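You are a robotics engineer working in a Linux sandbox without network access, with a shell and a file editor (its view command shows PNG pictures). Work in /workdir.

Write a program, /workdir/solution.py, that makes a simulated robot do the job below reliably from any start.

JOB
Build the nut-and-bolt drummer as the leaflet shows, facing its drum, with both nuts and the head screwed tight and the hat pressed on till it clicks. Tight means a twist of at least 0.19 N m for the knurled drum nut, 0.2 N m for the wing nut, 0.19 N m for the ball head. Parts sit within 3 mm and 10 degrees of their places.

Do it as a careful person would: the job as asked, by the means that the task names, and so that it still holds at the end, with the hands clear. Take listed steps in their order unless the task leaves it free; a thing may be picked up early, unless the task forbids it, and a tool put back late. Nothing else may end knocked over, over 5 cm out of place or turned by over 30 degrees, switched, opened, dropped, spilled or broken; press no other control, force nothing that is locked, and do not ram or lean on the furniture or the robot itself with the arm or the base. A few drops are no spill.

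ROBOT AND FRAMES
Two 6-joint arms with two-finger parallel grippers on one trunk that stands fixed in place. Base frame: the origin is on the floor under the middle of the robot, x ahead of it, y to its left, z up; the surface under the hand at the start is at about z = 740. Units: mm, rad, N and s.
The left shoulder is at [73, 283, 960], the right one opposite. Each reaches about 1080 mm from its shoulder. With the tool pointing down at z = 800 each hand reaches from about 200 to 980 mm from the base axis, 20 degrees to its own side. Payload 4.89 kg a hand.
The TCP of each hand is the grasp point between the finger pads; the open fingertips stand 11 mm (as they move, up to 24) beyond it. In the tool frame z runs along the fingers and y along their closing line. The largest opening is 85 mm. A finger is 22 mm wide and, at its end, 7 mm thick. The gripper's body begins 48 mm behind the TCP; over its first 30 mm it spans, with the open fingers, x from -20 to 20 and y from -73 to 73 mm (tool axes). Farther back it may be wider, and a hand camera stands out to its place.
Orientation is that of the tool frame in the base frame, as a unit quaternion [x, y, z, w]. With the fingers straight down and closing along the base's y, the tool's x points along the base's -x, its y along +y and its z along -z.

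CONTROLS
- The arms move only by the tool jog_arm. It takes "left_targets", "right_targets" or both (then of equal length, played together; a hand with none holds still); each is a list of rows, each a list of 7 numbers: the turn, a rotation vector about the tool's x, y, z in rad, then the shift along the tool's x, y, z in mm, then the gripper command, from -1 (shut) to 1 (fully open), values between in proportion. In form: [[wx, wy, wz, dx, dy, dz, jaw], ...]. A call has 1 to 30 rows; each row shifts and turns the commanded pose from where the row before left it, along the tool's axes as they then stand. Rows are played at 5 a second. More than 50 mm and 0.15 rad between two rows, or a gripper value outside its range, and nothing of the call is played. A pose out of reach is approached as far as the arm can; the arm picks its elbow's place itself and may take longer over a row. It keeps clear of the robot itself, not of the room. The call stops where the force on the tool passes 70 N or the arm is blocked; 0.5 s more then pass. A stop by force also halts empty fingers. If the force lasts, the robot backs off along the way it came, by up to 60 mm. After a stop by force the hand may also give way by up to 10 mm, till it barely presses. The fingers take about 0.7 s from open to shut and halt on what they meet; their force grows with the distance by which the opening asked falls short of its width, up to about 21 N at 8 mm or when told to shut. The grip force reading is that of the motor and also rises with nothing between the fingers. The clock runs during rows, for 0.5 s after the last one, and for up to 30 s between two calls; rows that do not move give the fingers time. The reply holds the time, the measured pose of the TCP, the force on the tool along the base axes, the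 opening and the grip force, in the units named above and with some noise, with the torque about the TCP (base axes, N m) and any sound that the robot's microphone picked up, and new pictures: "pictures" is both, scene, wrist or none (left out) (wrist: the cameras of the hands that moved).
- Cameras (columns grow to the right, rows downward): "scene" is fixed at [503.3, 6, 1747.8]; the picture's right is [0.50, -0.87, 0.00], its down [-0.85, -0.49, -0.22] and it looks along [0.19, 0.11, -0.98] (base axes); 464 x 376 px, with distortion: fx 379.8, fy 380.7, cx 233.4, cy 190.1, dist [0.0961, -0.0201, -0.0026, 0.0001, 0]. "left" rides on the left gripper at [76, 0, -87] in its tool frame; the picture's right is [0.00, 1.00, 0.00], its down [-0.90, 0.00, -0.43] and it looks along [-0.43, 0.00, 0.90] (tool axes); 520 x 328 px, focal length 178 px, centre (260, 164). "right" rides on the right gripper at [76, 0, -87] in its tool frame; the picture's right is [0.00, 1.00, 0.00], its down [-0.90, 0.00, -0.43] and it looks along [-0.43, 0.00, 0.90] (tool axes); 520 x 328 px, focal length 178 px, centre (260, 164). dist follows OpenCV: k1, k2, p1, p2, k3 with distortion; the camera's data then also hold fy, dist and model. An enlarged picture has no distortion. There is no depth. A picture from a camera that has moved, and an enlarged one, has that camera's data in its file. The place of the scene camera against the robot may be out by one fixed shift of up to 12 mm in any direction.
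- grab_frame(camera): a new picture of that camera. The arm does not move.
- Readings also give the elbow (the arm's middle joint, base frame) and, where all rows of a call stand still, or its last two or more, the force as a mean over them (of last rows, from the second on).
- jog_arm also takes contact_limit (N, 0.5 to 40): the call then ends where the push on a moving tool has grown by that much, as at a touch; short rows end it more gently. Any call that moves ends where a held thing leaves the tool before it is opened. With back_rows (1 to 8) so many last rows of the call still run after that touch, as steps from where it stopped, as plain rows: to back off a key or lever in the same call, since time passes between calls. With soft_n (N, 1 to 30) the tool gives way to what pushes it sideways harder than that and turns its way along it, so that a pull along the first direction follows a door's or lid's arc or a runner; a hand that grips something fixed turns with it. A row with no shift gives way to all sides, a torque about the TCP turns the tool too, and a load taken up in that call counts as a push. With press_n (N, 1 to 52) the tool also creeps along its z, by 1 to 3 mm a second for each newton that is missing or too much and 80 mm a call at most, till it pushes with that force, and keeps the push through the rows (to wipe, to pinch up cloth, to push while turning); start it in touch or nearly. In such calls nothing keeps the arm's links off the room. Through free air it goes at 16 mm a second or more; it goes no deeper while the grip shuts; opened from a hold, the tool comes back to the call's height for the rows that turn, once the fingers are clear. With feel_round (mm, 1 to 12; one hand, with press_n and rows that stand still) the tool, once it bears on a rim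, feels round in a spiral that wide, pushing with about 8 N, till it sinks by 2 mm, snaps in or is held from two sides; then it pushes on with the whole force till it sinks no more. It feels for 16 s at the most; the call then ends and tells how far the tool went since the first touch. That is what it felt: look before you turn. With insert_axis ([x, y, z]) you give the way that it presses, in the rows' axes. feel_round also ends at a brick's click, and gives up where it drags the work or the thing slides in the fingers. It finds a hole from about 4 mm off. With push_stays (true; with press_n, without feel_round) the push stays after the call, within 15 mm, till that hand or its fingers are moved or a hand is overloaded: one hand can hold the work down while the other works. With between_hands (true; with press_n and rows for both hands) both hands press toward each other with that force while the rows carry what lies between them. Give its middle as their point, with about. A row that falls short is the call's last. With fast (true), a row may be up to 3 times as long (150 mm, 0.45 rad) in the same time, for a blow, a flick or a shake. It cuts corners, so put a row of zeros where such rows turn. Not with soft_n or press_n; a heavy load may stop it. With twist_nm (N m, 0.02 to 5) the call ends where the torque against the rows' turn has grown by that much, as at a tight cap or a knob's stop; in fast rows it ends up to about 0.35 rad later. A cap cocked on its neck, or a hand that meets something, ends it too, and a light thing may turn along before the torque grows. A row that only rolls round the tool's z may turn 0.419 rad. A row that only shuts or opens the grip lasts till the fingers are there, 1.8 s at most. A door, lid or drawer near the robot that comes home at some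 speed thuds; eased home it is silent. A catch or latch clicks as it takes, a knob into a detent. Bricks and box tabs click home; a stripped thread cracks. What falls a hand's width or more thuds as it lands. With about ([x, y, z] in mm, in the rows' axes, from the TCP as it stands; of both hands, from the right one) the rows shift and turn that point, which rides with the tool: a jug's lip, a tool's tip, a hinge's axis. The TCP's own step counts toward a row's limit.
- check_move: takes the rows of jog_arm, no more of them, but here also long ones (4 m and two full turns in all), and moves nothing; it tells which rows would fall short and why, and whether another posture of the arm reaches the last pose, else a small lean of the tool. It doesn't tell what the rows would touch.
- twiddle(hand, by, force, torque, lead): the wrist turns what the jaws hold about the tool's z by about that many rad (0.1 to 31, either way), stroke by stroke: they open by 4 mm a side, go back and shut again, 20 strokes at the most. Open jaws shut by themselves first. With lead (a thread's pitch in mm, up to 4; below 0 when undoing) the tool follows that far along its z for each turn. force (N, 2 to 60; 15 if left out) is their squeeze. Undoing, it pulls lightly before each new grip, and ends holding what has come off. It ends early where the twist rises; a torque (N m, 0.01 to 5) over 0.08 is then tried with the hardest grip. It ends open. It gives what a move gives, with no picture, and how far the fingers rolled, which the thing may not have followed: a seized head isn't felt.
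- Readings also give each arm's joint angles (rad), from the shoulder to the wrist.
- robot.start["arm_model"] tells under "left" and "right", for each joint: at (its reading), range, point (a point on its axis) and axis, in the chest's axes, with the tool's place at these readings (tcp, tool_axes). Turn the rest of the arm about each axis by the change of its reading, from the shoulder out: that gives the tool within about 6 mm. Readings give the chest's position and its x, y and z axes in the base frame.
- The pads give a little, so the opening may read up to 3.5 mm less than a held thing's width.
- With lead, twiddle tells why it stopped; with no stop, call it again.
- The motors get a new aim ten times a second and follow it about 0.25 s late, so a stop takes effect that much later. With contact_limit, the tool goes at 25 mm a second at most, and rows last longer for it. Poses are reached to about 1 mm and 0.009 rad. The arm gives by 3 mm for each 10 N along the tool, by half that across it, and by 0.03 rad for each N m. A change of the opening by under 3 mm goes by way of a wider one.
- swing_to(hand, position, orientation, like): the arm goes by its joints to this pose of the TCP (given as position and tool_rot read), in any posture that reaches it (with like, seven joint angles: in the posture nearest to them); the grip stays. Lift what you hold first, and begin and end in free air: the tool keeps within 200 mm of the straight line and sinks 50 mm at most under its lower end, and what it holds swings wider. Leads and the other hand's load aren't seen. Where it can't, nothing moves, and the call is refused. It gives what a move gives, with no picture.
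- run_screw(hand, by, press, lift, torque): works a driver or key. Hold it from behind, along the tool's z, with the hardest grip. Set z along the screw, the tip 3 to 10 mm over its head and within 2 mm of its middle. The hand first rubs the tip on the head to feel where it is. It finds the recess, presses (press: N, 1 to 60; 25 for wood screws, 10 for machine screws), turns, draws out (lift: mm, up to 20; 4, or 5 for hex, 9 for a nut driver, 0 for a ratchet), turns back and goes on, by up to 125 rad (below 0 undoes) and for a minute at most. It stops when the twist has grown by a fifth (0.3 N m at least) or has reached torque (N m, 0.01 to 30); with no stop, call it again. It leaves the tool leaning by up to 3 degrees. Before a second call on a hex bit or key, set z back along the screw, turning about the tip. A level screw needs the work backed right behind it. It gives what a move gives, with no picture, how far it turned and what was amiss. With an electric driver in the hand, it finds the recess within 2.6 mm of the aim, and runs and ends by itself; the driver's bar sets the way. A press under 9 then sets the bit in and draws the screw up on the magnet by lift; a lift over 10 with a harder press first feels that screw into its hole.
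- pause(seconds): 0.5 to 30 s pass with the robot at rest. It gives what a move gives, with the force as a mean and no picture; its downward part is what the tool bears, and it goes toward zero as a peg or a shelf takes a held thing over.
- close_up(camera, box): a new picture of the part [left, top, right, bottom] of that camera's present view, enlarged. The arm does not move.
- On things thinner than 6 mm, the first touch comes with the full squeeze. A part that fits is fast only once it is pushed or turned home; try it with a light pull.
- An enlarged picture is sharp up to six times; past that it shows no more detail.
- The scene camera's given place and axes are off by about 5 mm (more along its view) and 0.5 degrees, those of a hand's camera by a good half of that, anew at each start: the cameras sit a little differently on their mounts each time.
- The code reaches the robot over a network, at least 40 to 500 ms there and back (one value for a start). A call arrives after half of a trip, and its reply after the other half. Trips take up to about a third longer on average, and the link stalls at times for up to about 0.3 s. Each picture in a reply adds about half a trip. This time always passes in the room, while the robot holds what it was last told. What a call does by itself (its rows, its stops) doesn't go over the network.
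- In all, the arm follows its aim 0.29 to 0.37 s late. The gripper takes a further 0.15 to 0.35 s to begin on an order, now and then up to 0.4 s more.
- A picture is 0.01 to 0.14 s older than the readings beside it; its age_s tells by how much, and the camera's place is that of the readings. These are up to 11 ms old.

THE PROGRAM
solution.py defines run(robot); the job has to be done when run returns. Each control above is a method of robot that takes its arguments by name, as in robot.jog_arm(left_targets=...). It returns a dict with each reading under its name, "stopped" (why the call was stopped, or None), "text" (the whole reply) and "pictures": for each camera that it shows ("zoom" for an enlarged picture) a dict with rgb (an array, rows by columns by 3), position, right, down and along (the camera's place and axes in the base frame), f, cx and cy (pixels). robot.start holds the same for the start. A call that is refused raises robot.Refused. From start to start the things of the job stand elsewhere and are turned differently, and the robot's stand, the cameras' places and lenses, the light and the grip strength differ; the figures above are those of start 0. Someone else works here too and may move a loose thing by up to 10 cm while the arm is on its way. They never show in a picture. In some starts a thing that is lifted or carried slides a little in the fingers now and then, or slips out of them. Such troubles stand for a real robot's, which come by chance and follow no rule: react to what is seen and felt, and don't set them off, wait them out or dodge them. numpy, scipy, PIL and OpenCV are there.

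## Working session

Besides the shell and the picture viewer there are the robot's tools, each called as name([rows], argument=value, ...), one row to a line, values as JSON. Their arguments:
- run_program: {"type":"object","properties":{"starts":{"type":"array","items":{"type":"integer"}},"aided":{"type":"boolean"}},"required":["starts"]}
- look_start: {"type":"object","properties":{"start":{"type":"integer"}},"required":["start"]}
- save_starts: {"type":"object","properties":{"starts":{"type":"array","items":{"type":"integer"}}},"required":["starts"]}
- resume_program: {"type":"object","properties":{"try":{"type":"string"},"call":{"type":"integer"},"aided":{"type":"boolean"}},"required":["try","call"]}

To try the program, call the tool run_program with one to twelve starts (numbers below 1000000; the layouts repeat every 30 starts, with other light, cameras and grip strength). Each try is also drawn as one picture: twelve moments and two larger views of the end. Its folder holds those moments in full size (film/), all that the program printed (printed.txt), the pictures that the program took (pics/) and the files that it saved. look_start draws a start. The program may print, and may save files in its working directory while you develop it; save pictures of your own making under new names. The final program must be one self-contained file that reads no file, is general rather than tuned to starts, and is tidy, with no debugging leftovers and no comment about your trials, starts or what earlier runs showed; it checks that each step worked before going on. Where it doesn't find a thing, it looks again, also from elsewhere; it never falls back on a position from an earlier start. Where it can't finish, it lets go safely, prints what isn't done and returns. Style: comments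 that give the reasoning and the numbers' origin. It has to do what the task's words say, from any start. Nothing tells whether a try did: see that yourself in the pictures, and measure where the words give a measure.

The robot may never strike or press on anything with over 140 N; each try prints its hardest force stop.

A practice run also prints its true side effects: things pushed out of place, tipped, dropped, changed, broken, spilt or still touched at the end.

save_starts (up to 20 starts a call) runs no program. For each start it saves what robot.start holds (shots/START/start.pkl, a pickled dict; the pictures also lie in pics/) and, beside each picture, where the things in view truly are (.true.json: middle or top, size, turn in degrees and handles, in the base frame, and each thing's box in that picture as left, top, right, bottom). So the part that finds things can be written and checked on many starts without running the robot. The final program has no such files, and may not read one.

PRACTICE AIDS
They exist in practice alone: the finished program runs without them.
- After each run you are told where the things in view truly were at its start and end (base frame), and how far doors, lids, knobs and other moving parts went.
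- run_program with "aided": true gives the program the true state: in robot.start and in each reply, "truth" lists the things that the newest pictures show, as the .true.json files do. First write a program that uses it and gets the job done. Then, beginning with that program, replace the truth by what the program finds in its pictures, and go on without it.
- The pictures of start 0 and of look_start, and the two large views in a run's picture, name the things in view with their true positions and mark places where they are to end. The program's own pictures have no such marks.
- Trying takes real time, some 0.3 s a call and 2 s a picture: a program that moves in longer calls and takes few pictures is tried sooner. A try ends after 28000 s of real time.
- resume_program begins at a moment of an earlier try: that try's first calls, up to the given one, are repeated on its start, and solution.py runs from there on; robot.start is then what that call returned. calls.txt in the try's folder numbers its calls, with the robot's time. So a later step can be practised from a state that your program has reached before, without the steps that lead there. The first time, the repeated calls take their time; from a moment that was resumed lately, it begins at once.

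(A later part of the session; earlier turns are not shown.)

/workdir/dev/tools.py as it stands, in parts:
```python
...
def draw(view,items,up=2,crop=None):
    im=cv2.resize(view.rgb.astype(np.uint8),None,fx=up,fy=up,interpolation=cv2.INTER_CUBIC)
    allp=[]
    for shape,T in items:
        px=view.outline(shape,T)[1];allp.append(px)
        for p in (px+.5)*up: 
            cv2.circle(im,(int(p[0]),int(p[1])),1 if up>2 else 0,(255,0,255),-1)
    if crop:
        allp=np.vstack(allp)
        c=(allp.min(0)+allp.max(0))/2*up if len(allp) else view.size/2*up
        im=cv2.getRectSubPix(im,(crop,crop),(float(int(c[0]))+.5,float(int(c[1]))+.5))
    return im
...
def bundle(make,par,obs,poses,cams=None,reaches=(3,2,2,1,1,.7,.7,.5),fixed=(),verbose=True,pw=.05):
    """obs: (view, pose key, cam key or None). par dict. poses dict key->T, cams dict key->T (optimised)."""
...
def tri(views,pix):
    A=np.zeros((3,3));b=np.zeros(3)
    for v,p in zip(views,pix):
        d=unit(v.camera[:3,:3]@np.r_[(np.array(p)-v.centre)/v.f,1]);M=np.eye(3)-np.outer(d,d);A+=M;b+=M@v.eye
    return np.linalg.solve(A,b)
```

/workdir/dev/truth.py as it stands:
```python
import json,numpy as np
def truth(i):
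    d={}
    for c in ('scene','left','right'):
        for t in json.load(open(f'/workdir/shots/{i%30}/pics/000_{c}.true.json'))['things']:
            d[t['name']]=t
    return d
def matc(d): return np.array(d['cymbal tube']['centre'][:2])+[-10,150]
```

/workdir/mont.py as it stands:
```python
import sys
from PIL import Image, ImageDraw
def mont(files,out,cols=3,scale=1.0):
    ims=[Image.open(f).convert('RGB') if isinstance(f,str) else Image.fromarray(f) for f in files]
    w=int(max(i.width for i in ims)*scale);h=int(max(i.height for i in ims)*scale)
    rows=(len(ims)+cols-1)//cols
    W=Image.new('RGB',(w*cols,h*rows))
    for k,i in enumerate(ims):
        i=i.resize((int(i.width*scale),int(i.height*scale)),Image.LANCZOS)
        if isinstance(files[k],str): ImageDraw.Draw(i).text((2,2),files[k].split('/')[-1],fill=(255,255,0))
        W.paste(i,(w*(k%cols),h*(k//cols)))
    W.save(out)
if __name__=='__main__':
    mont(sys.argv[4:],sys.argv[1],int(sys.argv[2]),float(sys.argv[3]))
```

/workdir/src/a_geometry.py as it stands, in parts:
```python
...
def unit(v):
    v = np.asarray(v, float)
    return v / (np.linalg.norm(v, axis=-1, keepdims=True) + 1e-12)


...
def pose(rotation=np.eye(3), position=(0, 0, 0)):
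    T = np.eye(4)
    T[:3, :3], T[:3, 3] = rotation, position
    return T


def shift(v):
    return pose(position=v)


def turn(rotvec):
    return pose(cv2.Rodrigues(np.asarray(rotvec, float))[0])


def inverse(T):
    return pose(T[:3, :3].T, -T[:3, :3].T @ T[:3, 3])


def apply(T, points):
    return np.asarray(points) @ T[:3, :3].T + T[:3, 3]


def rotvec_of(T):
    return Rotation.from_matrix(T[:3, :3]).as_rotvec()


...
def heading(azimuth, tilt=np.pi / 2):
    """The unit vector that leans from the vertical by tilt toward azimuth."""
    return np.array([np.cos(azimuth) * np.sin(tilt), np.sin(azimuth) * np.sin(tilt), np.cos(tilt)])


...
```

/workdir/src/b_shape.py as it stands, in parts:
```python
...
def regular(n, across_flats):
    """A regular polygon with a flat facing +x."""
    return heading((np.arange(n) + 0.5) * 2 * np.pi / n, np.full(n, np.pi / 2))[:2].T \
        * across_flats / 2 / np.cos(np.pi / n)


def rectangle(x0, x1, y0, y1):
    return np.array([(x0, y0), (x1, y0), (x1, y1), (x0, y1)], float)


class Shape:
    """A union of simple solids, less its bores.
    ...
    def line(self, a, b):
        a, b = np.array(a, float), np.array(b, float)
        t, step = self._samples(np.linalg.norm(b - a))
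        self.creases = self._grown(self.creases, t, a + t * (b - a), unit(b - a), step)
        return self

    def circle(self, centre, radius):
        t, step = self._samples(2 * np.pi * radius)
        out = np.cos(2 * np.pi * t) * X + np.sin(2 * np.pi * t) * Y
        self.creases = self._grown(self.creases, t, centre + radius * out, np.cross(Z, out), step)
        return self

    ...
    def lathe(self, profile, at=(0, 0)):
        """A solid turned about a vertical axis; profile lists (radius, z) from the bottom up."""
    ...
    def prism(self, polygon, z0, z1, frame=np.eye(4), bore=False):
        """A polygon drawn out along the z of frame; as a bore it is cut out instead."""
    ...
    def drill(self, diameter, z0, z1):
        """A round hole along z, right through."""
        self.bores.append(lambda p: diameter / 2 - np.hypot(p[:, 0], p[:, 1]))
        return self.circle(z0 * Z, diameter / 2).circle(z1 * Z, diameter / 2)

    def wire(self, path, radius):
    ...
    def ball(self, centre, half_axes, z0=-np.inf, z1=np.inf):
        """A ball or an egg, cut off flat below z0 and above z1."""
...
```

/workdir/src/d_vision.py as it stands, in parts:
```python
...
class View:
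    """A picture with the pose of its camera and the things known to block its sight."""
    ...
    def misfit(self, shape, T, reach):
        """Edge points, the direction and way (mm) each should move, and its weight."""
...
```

View /tmp/a.png

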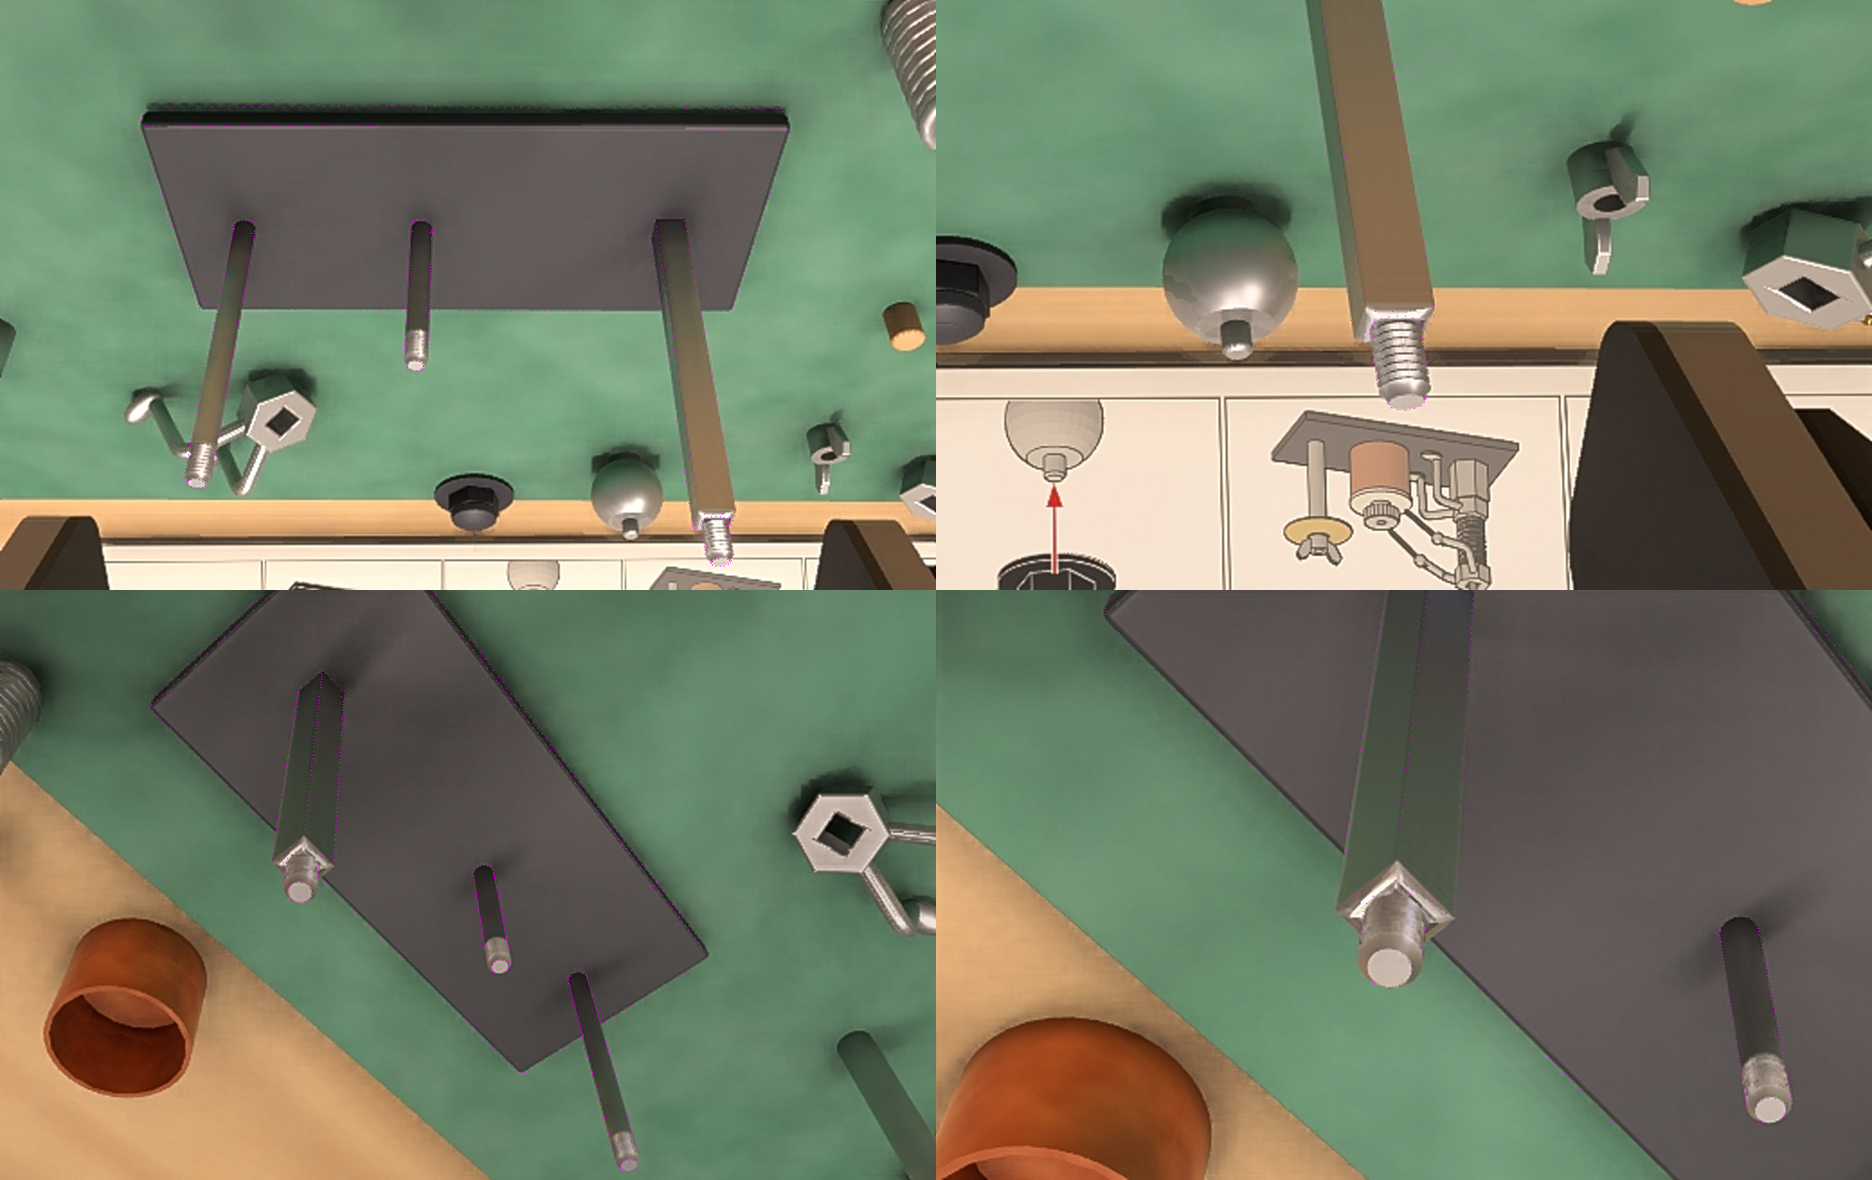

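```bash
cd /workdir/dev; export OMP_NUM_THREADS=1 OPENBLAS_NUM_THREADS=1; sed -i '1i import os;os.environ["OPENBLAS_NUM_THREADS"]="1"' tools.py; cat > m_base.py <<'E'
from tools import *
D={s:pickle.load(open(f'/workdir/runs/006_start{s}/pics.pkl','rb')) for s in (1,17)}
def make(hx,hy,th,xf,xd,xc,sq,hs,hf,hd,hc,r,rt,ch):
    s=Shape(2.0,1.0).prism(rectangle(-hx,hx,-hy,hy),0,th)
    s.creases[:,6]*=.2
    s.prism(regular(4,sq)+(xf,0),th,hs)
    for x,z0,h in((xf,hs,hf),(xd,th,hd),(xc,th,hc)):
        s.spacing=1.;s.lathe([(r,z0),(r,h-ch),(rt,h)],(x,0))
    return s
par=dict(hx=80,hy=36,th=6,xf=-55,xd=12,xc=60,sq=8,hs=96,hf=106,hd=54,hc=87,r=3,rt=2,ch=1.6)
poses={1:shift([645,80,751])@turn(-Z*np.pi/2),17:shift([595,130,751])@turn(-Z*np.pi/2)}
cams=pickle.load(open('/workdir/dev/cams.pkl','rb'))
for k in cams: cams[k][2,3]=-2
obs=[(View(p),s,s) for s in D for p in D[s] if p['tag'] in('base','post')]
bundle(make,par,[o for o in obs if o[0].f<800],poses,cams,reaches=(4,4,3,3,2,2,1,1),fixed=list(par)+[1,17])
obs=[(View(p),s,s) for s in D for p in D[s] if p['tag'] not in('wide','fingers')]
bundle(make,par,obs,poses,cams,reaches=(2,1.5,1,1,.7,.7,.5,.5,.5,.5))
pickle.dump(cams,open('/workdir/dev/cams.pkl','wb'))
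for k in (.995,1.005/.995):
    for o in obs: o[0].f*=k
    bundle(make,par,obs,poses,cams,reaches=(1,1,.7,.7,.5,.5,.5,.5))
E
time python3 m_base.py
```

```text
rms 0.239 w 1333 {'hx': 80, 'hy': 36, 'th': 6, 'xf': -55, 'xd': 12, 'xc': 60, 'sq': 8, 'hs': 96, 'hf': 106, 'hd': 54, 'hc': 87, 'r': 3, 'rt': 2, 'ch': 1.6}
 cam 1 [ 1.66 -1.4  -0.27] [ 0.4  -0.11 -0.31]
 cam 17 [ 0.54 -1.92 -3.75] [ 0.51 -0.03 -0.18]
rms 0.140 w 3648 {'hx': 79.6, 'hy': 35.47, 'th': 7.65, 'xf': -55.05, 'xd': 11.98, 'xc': 60.05, 'sq': 7.9, 'hs': 96.36, 'hf': 105.99, 'hd': 54.18, 'hc': 87.14, 'r': 2.91, 'rt': 2.0, 'ch': 1.7}
 pose 1 [644.88  79.87 752.18] tilt 0.0 yaw -89.9
 pose 17 [594.86 129.87 752.27] tilt 0.0 yaw -90.1
 cam 1 [ 1.43 -1.47 -1.82] [ 0.14 -0.08 -0.31]
 cam 17 [ 0.78 -2.13 -5.24] [ 0.22 -0.12 -0.06]
rms 0.141 w 3646 {'hx': 79.65, 'hy': 35.5, 'th': 7.52, 'xf': -55.08, 'xd': 11.98, 'xc': 60.07, 'sq': 7.9, 'hs': 96.03, 'hf': 105.74, 'hd': 53.99, 'hc': 86.93, 'r': 2.91, 'rt': 2.0, 'ch': 1.7}
 pose 1 [644.88  79.87 752.38] tilt 0.0 yaw -89.9
 pose 17 [594.85 129.87 752.47] tilt 0.0 yaw -90.1
 cam 1 [ 1.37 -1.69 -0.72] [ 0.09 -0.06 -0.33]
 cam 17 [ 0.72 -2.4  -4.17] [ 0.15 -0.1  -0.08]
rms 0.141 w 3635 {'hx': 79.56, 'hy': 35.48, 'th': 7.74, 'xf': -55.02, 'xd': 11.99, 'xc': 60.04, 'sq': 7.9, 'hs': 96.62, 'hf': 106.21, 'hd': 54.33, 'hc': 87.32, 'r': 2.91, 'rt': 2.0, 'ch': 1.75}
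 pose 1 [644.87  79.87 752.1 ] tilt 0.0 yaw -89.9
 pose 17 [594.85 129.87 752.14] tilt 0.0 yaw -90.1
 cam 1 [ 1.48 -1.26 -3.01] [ 0.18 -0.09 -0.3 ]
 cam 17 [ 0.83 -1.85 -6.37] [ 0.28 -0.13 -0.04]
real	0m42.989s
user	0m39.303s
sys	0m3.514s
```

```bash
cd /workdir/dev; python3 - <<'E'
from tools import *
src=open('m_base.py').read().split("bundle(make")[0]
exec(src)
par.update(th=8,hx=79.6,hy=35.5,r=2.92,sq=7.9,hs=96.3,ch=1.7)
obs=[(View(p),s,s) for s in D for p in D[s] if p['tag'] not in('wide','fingers')]
bundle(make,par,obs,poses,cams,reaches=(3,2,1.5,1,1,.7,.7,.5,.5),fixed=list(par)+[1,17])
pickle.dump(cams,open('/workdir/dev/cams.pkl','wb'))
V=[View(p,cams[1]) for p in D[1]]
def t(row,**pts): return tri([V[30+4*row+int(k[1])] for k in pts],[((x-468*int(k[1]))/.9,(y-295*(row%4))/.9) for k,(x,y) in pts.items()])
def rel(c,yaw,tilt,*P):
    T=shift(c)@turn(Z*yaw*DEG)@turn(-Y*tilt*DEG)
    print(c);print(apply(inverse(T),np.array(P)))
rel(t(0,v0=(309,116),v1=(706,114),v2=(1242,159),v3=(1716,181)),-60,33,t(0,v0=(190,122),v1=(624,194),v2=(1128,195),v3=(1666,163)),t(0,v0=(243,229),v1=(726,234),v2=(1183,241),v3=(1622,243)),t(0,v0=(117,145),v2=(1058,141),v3=(1567,94)),t(0,v0=(183,260),v1=(746,229),v3=(1531,196)))
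rel(t(1,v0=(130,427),v1=(615,492),v2=(1066,466),v3=(1606,411)),69,24,t(1,v0=(220,356),v1=(617,405),v2=(1154,404),v3=(1706,396)),t(1,v0=(285,401),v1=(685,405),v2=(1219,434),v3=(1712,454)),t(1,v0=(375,433),v1=(786,360),v2=(1311,428),v3=(1724,491)),t(1,v0=(241,526),v1=(757,492),v2=(1177,488),v3=(1590,502)),t(1,v0=(333,539),v1=(844,446),v2=(1265,477),v3=(1627,530)),t(1,v0=(164,392),v1=(609,459),v2=(1096,441)))
P=D[17]
mont([p['rgb'] for p in P if p['tag'] in('body spring','long stool nut')],'/tmp/a.png',4,.9)
E
```

```text
rms 0.175 w 3174 {'hx': 79.6, 'hy': 35.5, 'th': 8, 'xf': -55, 'xd': 12, 'xc': 60, 'sq': 7.9, 'hs': 96.3, 'hf': 106, 'hd': 54, 'hc': 87, 'r': 2.92, 'rt': 2, 'ch': 1.7}
 cam 1 [ 1.73 -2.63 -0.85] [ 0.02 -0.13 -0.26]
 cam 17 [ 0.69 -3.2  -4.29] [ 0.13 -0.08 -0.11]
[728.51  19.16 767.67]
[[ 28.56 -14.56  -4.72]
 [ 29.07  15.    -6.06]
 [ 34.6  -18.24 -35.44]
 [ 34.74  17.77 -35.44]]
[784.65 256.32 766.61]
[[ 12.38  26.18 -11.56]
 [ 31.88  21.82 -18.88]
 [ 54.16  22.48 -39.07]
 [ 31.35 -15.93 -24.75]
 [ 54.05 -10.94 -43.5 ]
 [  4.12  11.57  -3.33]]
```

View /tmp/a.png

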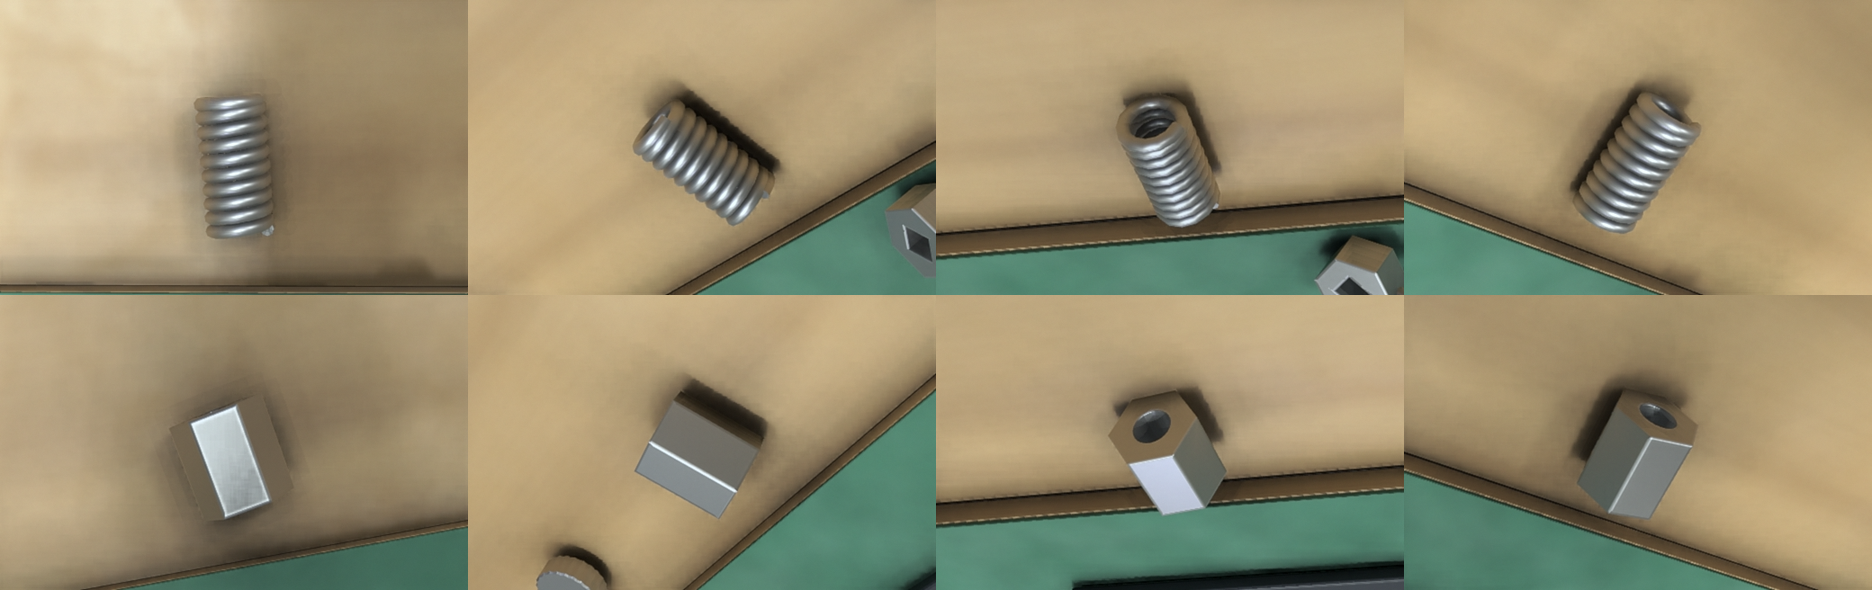

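```bash
cd /workdir/dev; cat > m_parts.py <<'E'
from tools import *
D={s:pickle.load(open(f'/workdir/runs/006_start{s}/pics.pkl','rb')) for s in (1,17)}
cams=pickle.load(open('/workdir/dev/cams.pkl','rb'))
def S(): return Shape(1.,.7)
def leg(af,h,sq,r,hy,hz,kx,ky,kz,ax,ay,az,fx,fy,fz,ea,eb,ec):
    s=S().prism(regular(6,af),0,h).prism(regular(4,sq),0,h,bore=True)
    for g in(1,-1): s.wire([(8,g*hy,hz),(kx,g*ky,kz),(ax,g*ay,az)],r).ball((fx,g*fy,fz),(ea,eb,ec))
    return s
def arm(af,h,sq,r,rb,rs,**k):
    s=S().prism(regular(6,af),0,h).prism(regular(4,sq),0,h,bore=True)
    for g,n in((1,'l'),(-1,'r')):
        P=lambda t:np.array([k[n+t+c] for c in 'xyz'])
        s.wire([(k[n+'sx'],g*10,k[n+'sz']),P('e'),P('h')],r).ball(P('h'),rb).wire([P('h'),P('t')],rs).ball(P('t'),rs)
    return s
def head(R,zc,zt,rp,h,rt,ch):
    return S().ball((0,0,zc),R,0,zt).circle(zt*Z,(R*R-(zt-zc)**2)**.5).circle(0*Z,(R*R-zc*zc)**.5).lathe([(rp,zt),(rp,h-ch),(rt,h)])
def hat(R,t,af,h1,r1,r2,h2,r3,h3,r4,h):
    return S().lathe([(R,0),(R,t)]).prism(regular(6,af),t,h1).lathe([(r1,h1),(r2,h2),(r3,h3),(r4,h)])
def knurl(R,rb,hb,h,d): return S().lathe([(rb,0),(rb,hb),(R,hb),(R,h)]).drill(d,0,h)
def spring(R,r,h,n):
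    t=np.linspace(0,1,109)
    return S().wire(np.c_[R*np.cos(2*np.pi*n*(t-1)),R*np.sin(2*np.pi*n*(t-1)),r+(h-2*r)*t],r)
def stool(af,h,d): return S().prism(regular(6,af),0,h).drill(d,0,h)
def wing(r,h,d,t,z0,x1,z1,x2,z2,x3,z3,z4):
    s=S().lathe([(r,0),(r,h)]).drill(d,0,h)
    for g in(1,-1): s.prism([(g*6,z0),(g*x1,z1),(g*x2,z2),(g*x3,z3),(g*6,z4)],-t/2,t/2,turn(X*np.pi/2))
    return s
M={'leg piece':(leg,dict(af=22,h=12,sq=9,r=3,hy=7,hz=6,kx=29,ky=15,kz=6,ax=31,ay=17.5,az=-22,fx=35,fy=18,fz=-23,ea=7.5,eb=4.5,ec=3.2),['az']),
'arm piece':(arm,dict(af=22,h=12,sq=9,r=2.7,rb=3.7,rs=1.4,lsx=4,lsz=8,lex=16,ley=25,lez=0,lhx=35,lhy=18,lhz=-7,ltx=56,lty=16,ltz=-26,rsx=4,rsz=8,rex=16,rey=-25,rez=-2,rhx=30,rhy=-20,rhz=-12,rtx=53,rty=-17,rtz=-30),[]),
'ball head':(head,dict(R=13.5,zc=11.5,zt=22.5,rp=3,h=31.5,rt=2,ch=1.5),[]),
'hat':(hat,dict(R=16,t=2,af=19,h1=9,r1=9.5,r2=8,h2=11.5,r3=5,h3=13.3,r4=.5,h=14),['h2','h3','r4']),
'knurled drum nut':(knurl,dict(R=12.2,rb=7,hb=4,h=14,d=6.6),['rb']),
'body spring':(spring,dict(R=8.3,r=1.7,h=38,n=9),[]),
'long stool nut':(stool,dict(af=24,h=28,d=12.5),[]),
'wing nut':(wing,dict(r=6.5,h=9,d=6.6,t=3,z0=1,x1=13,z1=6,x2=16.5,z2=15,x3=13,z3=18,z4=9),[])}
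out=[]
for name,(mk,par,fx) in M.items():
    if len(sys.argv)>1 and name.split()[0] not in sys.argv: continue
    print(name);sh=mk(**par);poses={};obs=[]
    for s in D:
        t=truth(s)[name];vs=[View(p,cams[s]) for p in D[s] if p['tag']==name]
        if not vs or t['tilt']==90: continue
        best=None
        for dy in ([0] if 'spring' not in name else range(0,360,45)):
            T=shift(t['centre'])@turn(Z*(t['yaw']+dy)*DEG)@turn(-Y*t['tilt']*DEG)@shift(-sh.middle)
            T=fit(sh,T,vs);w=sum(v.misfit(sh,T,.6)[3].sum() for v in vs)
            if best is None or w>best[0]: best=(w,T)
        poses[s]=best[1];obs+=[(v,s,None) for v in vs]
    bundle(mk,par,obs,poses,reaches=(2,2,1.5,1.5,1,1,1,.7,.7,.5,.5) if 'piece' in name else (1,1,1,.7,.7,.5,.5),fixed=fx,pw=.5)
    sh=mk(**par);print('  size',np.ptp(sh.skin,axis=0),[ (apply(poses[s],sh.middle),truth(s)[name]['centre'],truth(s)[name]['yaw']) for s in poses])
    out+=[draw(o[0],[(sh,poses[o[1]])],up=2 if 'piece' in name else 3,crop=620 if 'piece' in name else 460) for o in obs[:3]]
mont([cv2.resize(o,(310,310),interpolation=cv2.INTER_AREA) if len(sys.argv)==1 else o for o in out],'/tmp/a.png',6 if len(sys.argv)==1 else 3,1)
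E
sed -i 's/1 if up>2 else 0/1/' tools.py; time python3 m_parts.py
```

```text
leg piece
rms 0.142 w 1287 {'af': 21.41, 'h': 12.07, 'sq': 8.7, 'r': 2.64, 'hy': 4.57, 'hz': 6.75, 'kx': 29.78, 'ky': 15.21, 'kz': 6.5, 'ax': 30.22, 'ay': 17.06, 'az': -22, 'fx': 34.68, 'fy': 17.98, 'fz': -22.89, 'ea': 7.26, 'eb': 4.53, 'ec': 2.95}
 pose 1 [731.82  13.35 757.61] tilt 32.3 yaw -60.2
 pose 17 [530.33 312.69 757.53] tilt 32.2 yaw 57.1
  size [52.5 44.8 37.8] [(array([740.11,  -1.31, 760.06]), [740.0, -1.0, 759.0], -60.0), (array([539.56, 326.8 , 759.94]), [540.0, 327.0, 759.0], 57.0)]
arm piece
rms 0.176 w 1171 {'af': 21.25, 'h': 12.14, 'sq': 8.67, 'r': 1.92, 'rb': 3.29, 'rs': 1.13, 'lsx': 3.45, 'lsz': 5.74, 'lex': 13.76, 'ley': 25.04, 'lez': -1.66, 'lhx': 34.41, 'lhy': 18.76, 'lhz': -8.01, 'ltx': 55.28, 'lty': 17.2, 'ltz': -24.3, 'rsx': 4.98, 'rsz': 8.52, 'rex': 15.27, 'rey': -23.55, 'rez': -0.4, 'rhx': 30.71, 'rhy': -19.61, 'rhz': -9.72, 'rtx': 54.17, 'rty': -17.2, 'rtz': -28.28}
 pose 1 [784.88 260.88 756.16] tilt 22.9 yaw 68.8
 pose 17 [717.09 304.38 756.16] tilt 23.7 yaw 36.8
  size [67.2 52.5 41.3] [(array([792.02, 284.41, 756.73]), [793.0, 284.0, 756.0], 69.0), (array([735.59, 320.58, 757.04]), [736.0, 320.0, 756.0], 36.0)]
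ball head
rms 0.103 w 327 {'R': 13.37, 'zc': 10.81, 'zt': 21.73, 'rp': 2.95, 'h': 31.54, 'rt': 2.44, 'ch': 1.49}
 pose 1 [780.52 139.89 755.38] tilt 0.0 yaw -132.1
  size [26.6 26.6 31.5] [(array([780.52, 140.  , 771.37]), [781.0, 140.0, 767.0], -132.0)]
hat
rms 0.126 w 1446 {'R': 15.98, 't': 1.53, 'af': 18.18, 'h1': 8.19, 'r1': 9.51, 'r2': 8.69, 'h2': 11.5, 'r3': 5.0, 'h3': 13.3, 'r4': 0.5, 'h': 14.0}
 pose 1 [805.54  82.89 752.13] tilt 0.0 yaw 44.8
 pose 17 [734.68 212.96 751.89] tilt 0.6 yaw -143.3
  size [31.5 31.5 14. ] [(array([805.54,  82.56, 759.13]), [806.0, 83.0, 758.0], 45.0), (array([734.69, 213.22, 758.89]), [735.0, 213.0, 758.0], -143.0)]
knurled drum nut
rms 0.164 w 504 {'R': 11.78, 'rb': 7, 'hb': 5.04, 'h': 13.93, 'd': 6.44}
 pose 1 [531.57 167.17 740.44] tilt 1.1 yaw -106.0
 pose 17 [486.25   1.65 740.26] tilt 2.7 yaw 88.0
  size [23.1 23.1 14. ] [(array([531.43, 167.32, 747.44]), [532.0, 167.0, 747.0], -106.0), (array([486.14,   1.45, 747.26]), [486.0, 2.0, 747.0], 88.0)]
body spring
rms 0.164 w 577 {'R': 8.13, 'r': 1.84, 'h': 38.11, 'n': 9.01}
 pose 1 [581.37 183.88 751.98] tilt 0.5 yaw -122.5
  size [19.6 19.6 37.8] [(array([581.45, 184.01, 770.88]), [582.0, 184.0, 770.0], -31.0)]
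long stool nut
rms 0.133 w 424 {'af': 23.78, 'h': 27.97, 'd': 11.9}
 pose 1 [661.51 359.87 751.64] tilt 0.2 yaw 130.9
  size [23.8 27.3 28. ] [(array([661.53, 359.88, 765.64]), [662.0, 360.0, 765.0], 131.0)]
wing nut
rms 0.162 w 624 {'r': 6.46, 'h': 9.84, 'd': 6.47, 't': 2.62, 'z0': 1.02, 'x1': 12.69, 'z1': 6.04, 'x2': 16.25, 'z2': 14.05, 'x3': 13.34, 'z3': 18.11, 'z4': 10.69}
 pose 1 [759.92 210.83 751.55] tilt 2.1 yaw 179.5
 pose 17 [750.31 -53.22 751.93] tilt 0.1 yaw 76.5
  size [32.2 12.6 18.2] [(array([759.74, 211.01, 760.65]), [760.0, 211.0, 760.0], 179.0), (array([750.44, -53.42, 761.03]), [751.0, -53.0, 760.0], 76.0)]
real	0m16.550s
user	0m15.746s
sys	0m0.726s
```

View /tmp/a.png

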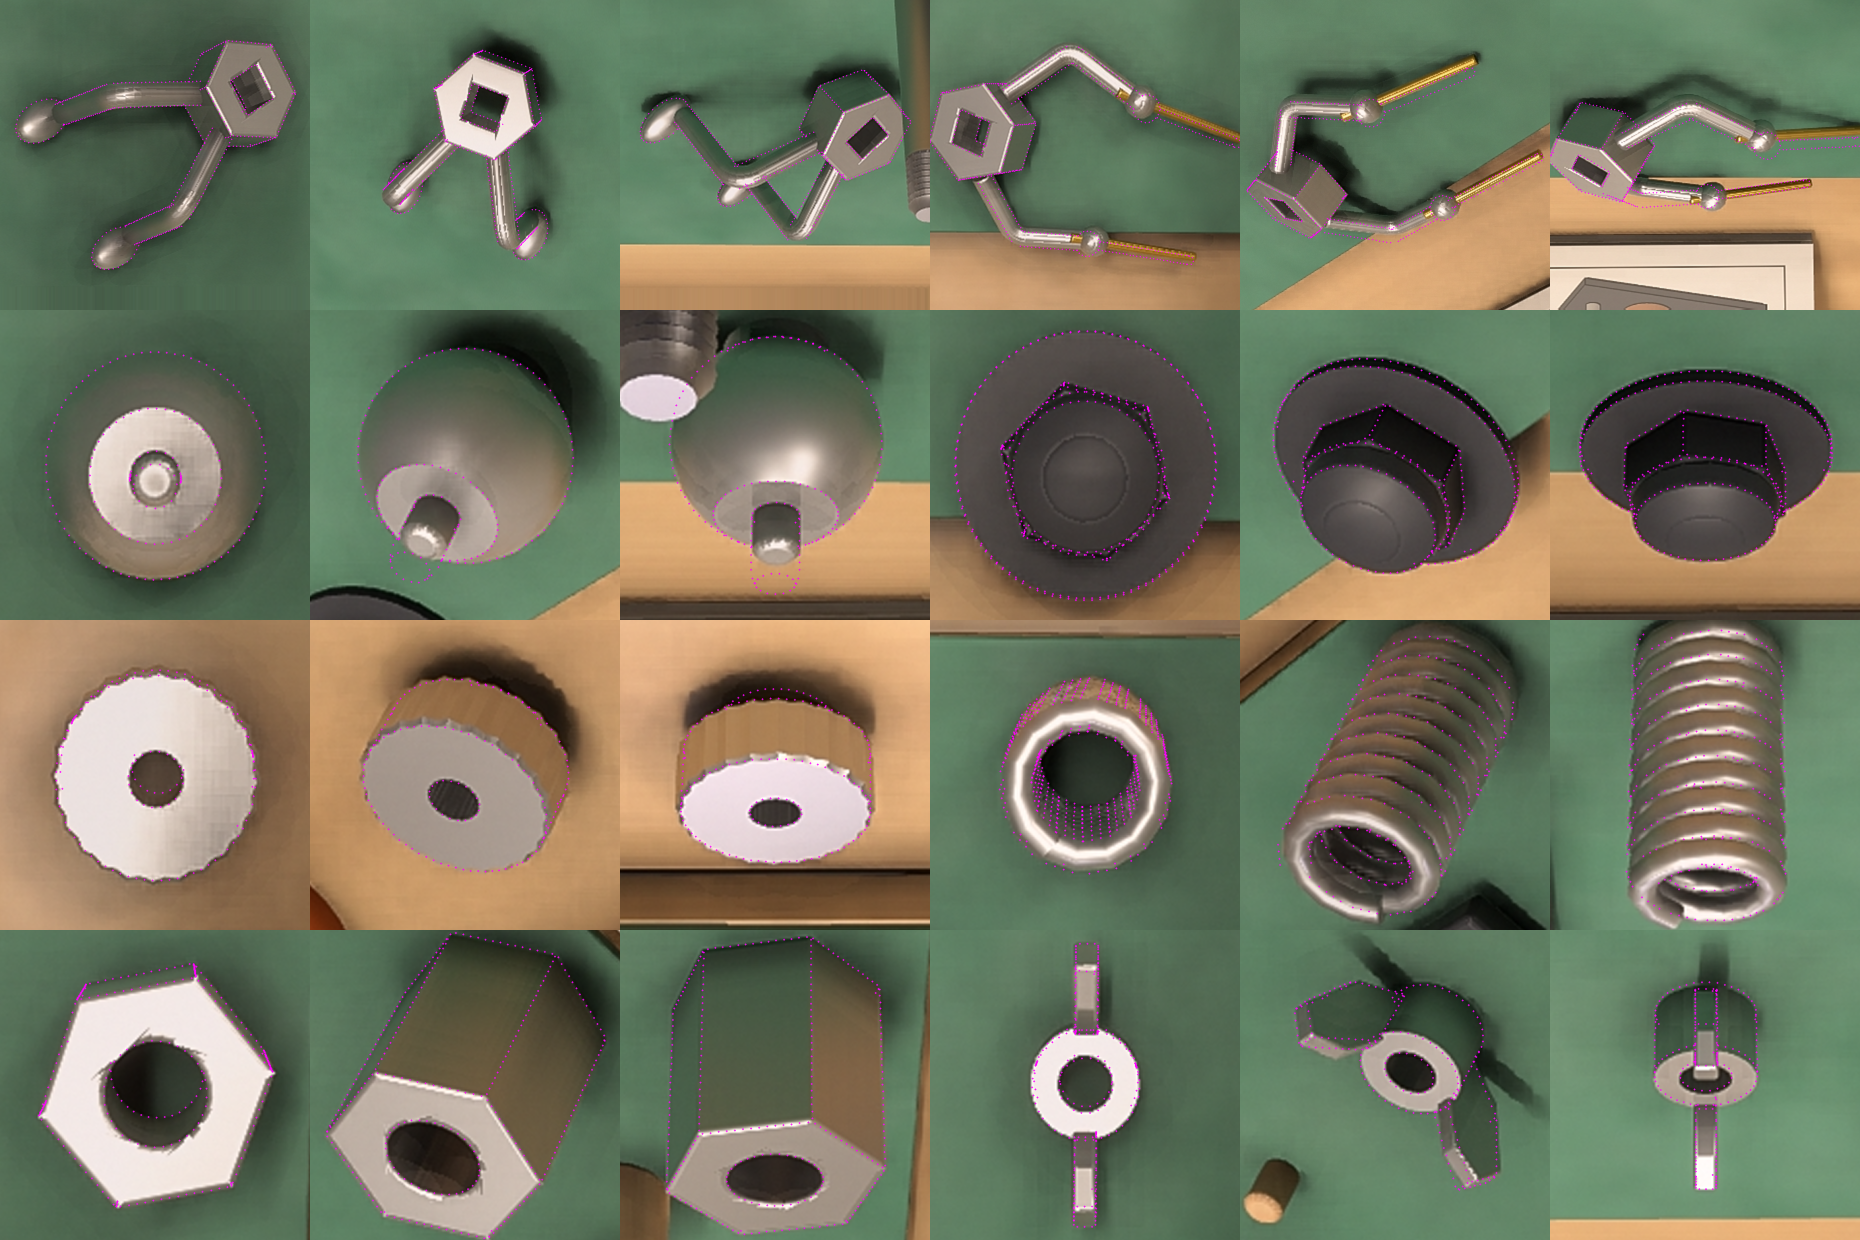

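```bash
cd /workdir
cat > src/e_arm.py <<'E'

# ----------------------------------------------------------------------------
# The arms.
# ----------------------------------------------------------------------------

DOWN = pose(np.diag([-1.0, 1, -1]))     # fingers down, the camera on the robot's side
OPEN = 85.0


class Trouble(Exception):
    """A step didn't work."""


class Kinematics:
    """Closed-form joint angles of one arm, in the posture that it starts in."""

    def __init__(self, model, chest):
        point, axis, tcp = np.array(model["point"]), np.array(model["axis"]), np.array(model["tcp"])
        # The right arm is the mirror image of the left one, so all is worked out for the left.
        self.mirror = np.diag([1, np.sign(point[0, 1]), 1, 1])
        self.pivot = apply(self.mirror, point[0] + chest)
        self.offset = abs((tcp - point[0]) @ axis[1])
        self.upper, self.fore, self.link = (np.linalg.norm(np.cross(point[b] - point[a], axis[1]))
                                            for a, b in ((1, 3), (3, 4), (4, 6)))
        self.link = abs((tcp - point[4]) @ axis[5])
        self.tool = np.linalg.norm(np.cross(tcp - point[5], axis[5]))
        self.range = np.delete(model["range"], 2, 0) + (0.06, -0.06)
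        # The elbow keeps off its stretched singularity and off the fold where the hand meets the arm.
        self.range[2] = 0.25, 2.62

    def solve(self, T):
        """The six angles and points along the wrist and forearm, or None out of reach."""
        T = self.mirror @ T @ self.mirror
        x, z = T[:3, 0], T[:3, 2]
        wrist = T[:3, 3] - self.tool * z - self.pivot
        distance = np.hypot(*wrist[:2])
        if distance < 1.5 * self.offset:
            return None
        pan = np.arctan2(wrist[1], wrist[0]) + np.arcsin(self.offset / distance)
        ahead, aside = heading(pan), heading(pan + np.pi / 2)
        link = unit(np.cross(z, aside))
        inner = wrist - self.link * link
        u, v = inner @ ahead, inner[2]
        cos = (u * u + v * v - self.upper ** 2 - self.fore ** 2) / (2 * self.upper * self.fore)
        if abs(cos) > 1 or abs(z @ aside) > 0.95:
            return None
        elbow = np.arccos(cos)
        lift = np.arctan2(u, v) - np.arctan2(self.fore * np.sin(elbow), self.upper + self.fore * cos)
        q = np.array([-pan, lift, elbow, lift + elbow - np.arctan2(-link[2], link @ ahead),
                      np.pi / 2 + np.arcsin(z @ aside), np.arctan2(np.cross(link, x) @ z, -link @ x)])
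        if (q < self.range[:, 0]).any() or (q > self.range[:, 1]).any():
            return None
        back = -(ahead * np.sin(lift + elbow) + Z * np.cos(lift + elbow))
        end = inner + self.offset * aside
        spine = [wrist + 60 * z, wrist, (wrist + inner) / 2, inner, (inner + end) / 2,
                 *(end + back * d for d in (0, 70, 140, 210))]
        return q, apply(self.mirror, np.array(spine) + self.pivot)

    def orientation(self, q):
        """The tool's orientation at the joint angles q."""
        T = turn(-Z * q[0]) @ turn(Y * (q[1] + q[2] - q[3])) @ turn(X * (q[4] - np.pi / 2)) \
            @ turn(Z * q[5]) @ DOWN
        return self.mirror @ T @ self.mirror

E
cd dev; python3 - <<'E'
from tools import *
s=pickle.load(open('/workdir/shots/1/start.pkl','rb'))
K={k:Kinematics(s['arm_model'][k],s['chest position']) for k in('left','right')}
print(vars(K['right']))
np.set_printoptions(precision=4)
print(K['right'].solve(shift(s['right_position'])@DOWN)[0],s['right_joint angles'])
Q=[]
for st in (1,17):
  for p in pickle.load(open(f'/workdir/runs/006_start{st}/pics.pkl','rb')):
    q=np.delete(p['q'],2);r=K['left'].solve(pose(p['R'],p['p']))
    if Q and (Q[-1]==q).all(): continue
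    Q.append(q)
    if r is None: print('none',q)
    elif len(Q)%12==0: print(r[0]-q,rotvec_of(K['left'].orientation(q)@pose(p['R'].T)))
Q=np.array(Q)
for j in range(6):
    ds=np.linspace(.00101,.005,400000);a=abs(np.exp(2j*np.pi*np.unique(Q[:,j])[None]/ds[:,None]).mean(1));print(j,ds[a.argmax()],a.max())
E
```

```text
{'mirror': array([[ 1.,  0.,  0.,  0.],
       [ 0., -1.,  0.,  0.],
       [ 0.,  0.,  1.,  0.],
       [ 0.,  0.,  0.,  1.]]), 'pivot': array([ 59.9, 419.8, 960.2]), 'offset': np.float64(134.00305999999998), 'upper': np.float64(425.05925972930703), 'fore': np.float64(391.9697263724579), 'link': np.float64(100.09178000000001), 'tool': np.float64(241.99985034710164), 'range': array([[-2.91,  2.91],
       [-1.6 ,  1.89],
       [ 0.25,  2.62],
       [-1.09,  4.7 ],
       [-2.91,  2.91],
       [-2.99,  2.99]])}
[0.1773 0.3855 1.4129 1.7984 1.5708 0.1773] [0.178, 0.386, 0.0, 1.412, 1.798, 1.571, 0.178]
none [0.606 1.251 0.216 1.283 1.965 1.398]
[ 0.0004 -0.0007 -0.0011 -0.0004  0.0003  0.0002] [0.0004 0.0014 0.0003]
[ 0.0008  0.0006  0.0003 -0.0007 -0.0001  0.0001] [-0.0003 -0.0015  0.0007]
[-0.0002  0.0006 -0.0007 -0.0004 -0.0011  0.0001] [ 0.0009 -0.0005 -0.    ]
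none [-0.173 -0.103  2.763  3.189  1.489 -0.145]
[ 0.0004  0.0007 -0.0005  0.0012 -0.0009 -0.0011] [0.0004 0.0009 0.0018]
none [-0.127 -0.204  2.787  3.03   1.395 -0.271]
[ 0.0005  0.0019 -0.0001  0.0028 -0.0006  0.0013] [ 0.0015  0.0005 -0.0005]
none [0.469 1.29  0.019 1.187 1.499 0.271]
none [0.709 1.33  0.056 1.25  1.92  1.25 ]
0 0.002341376553441384 0.5875288754323833
1 0.001745039637599094 0.5667342074314623
2 0.002341755604389011 0.5047779958029492
3 0.0023417855294638242 0.5741931382655212
4 0.002341506228765572 0.53815143528875
5 0.0023415261788154473 0.5890303310145775
```

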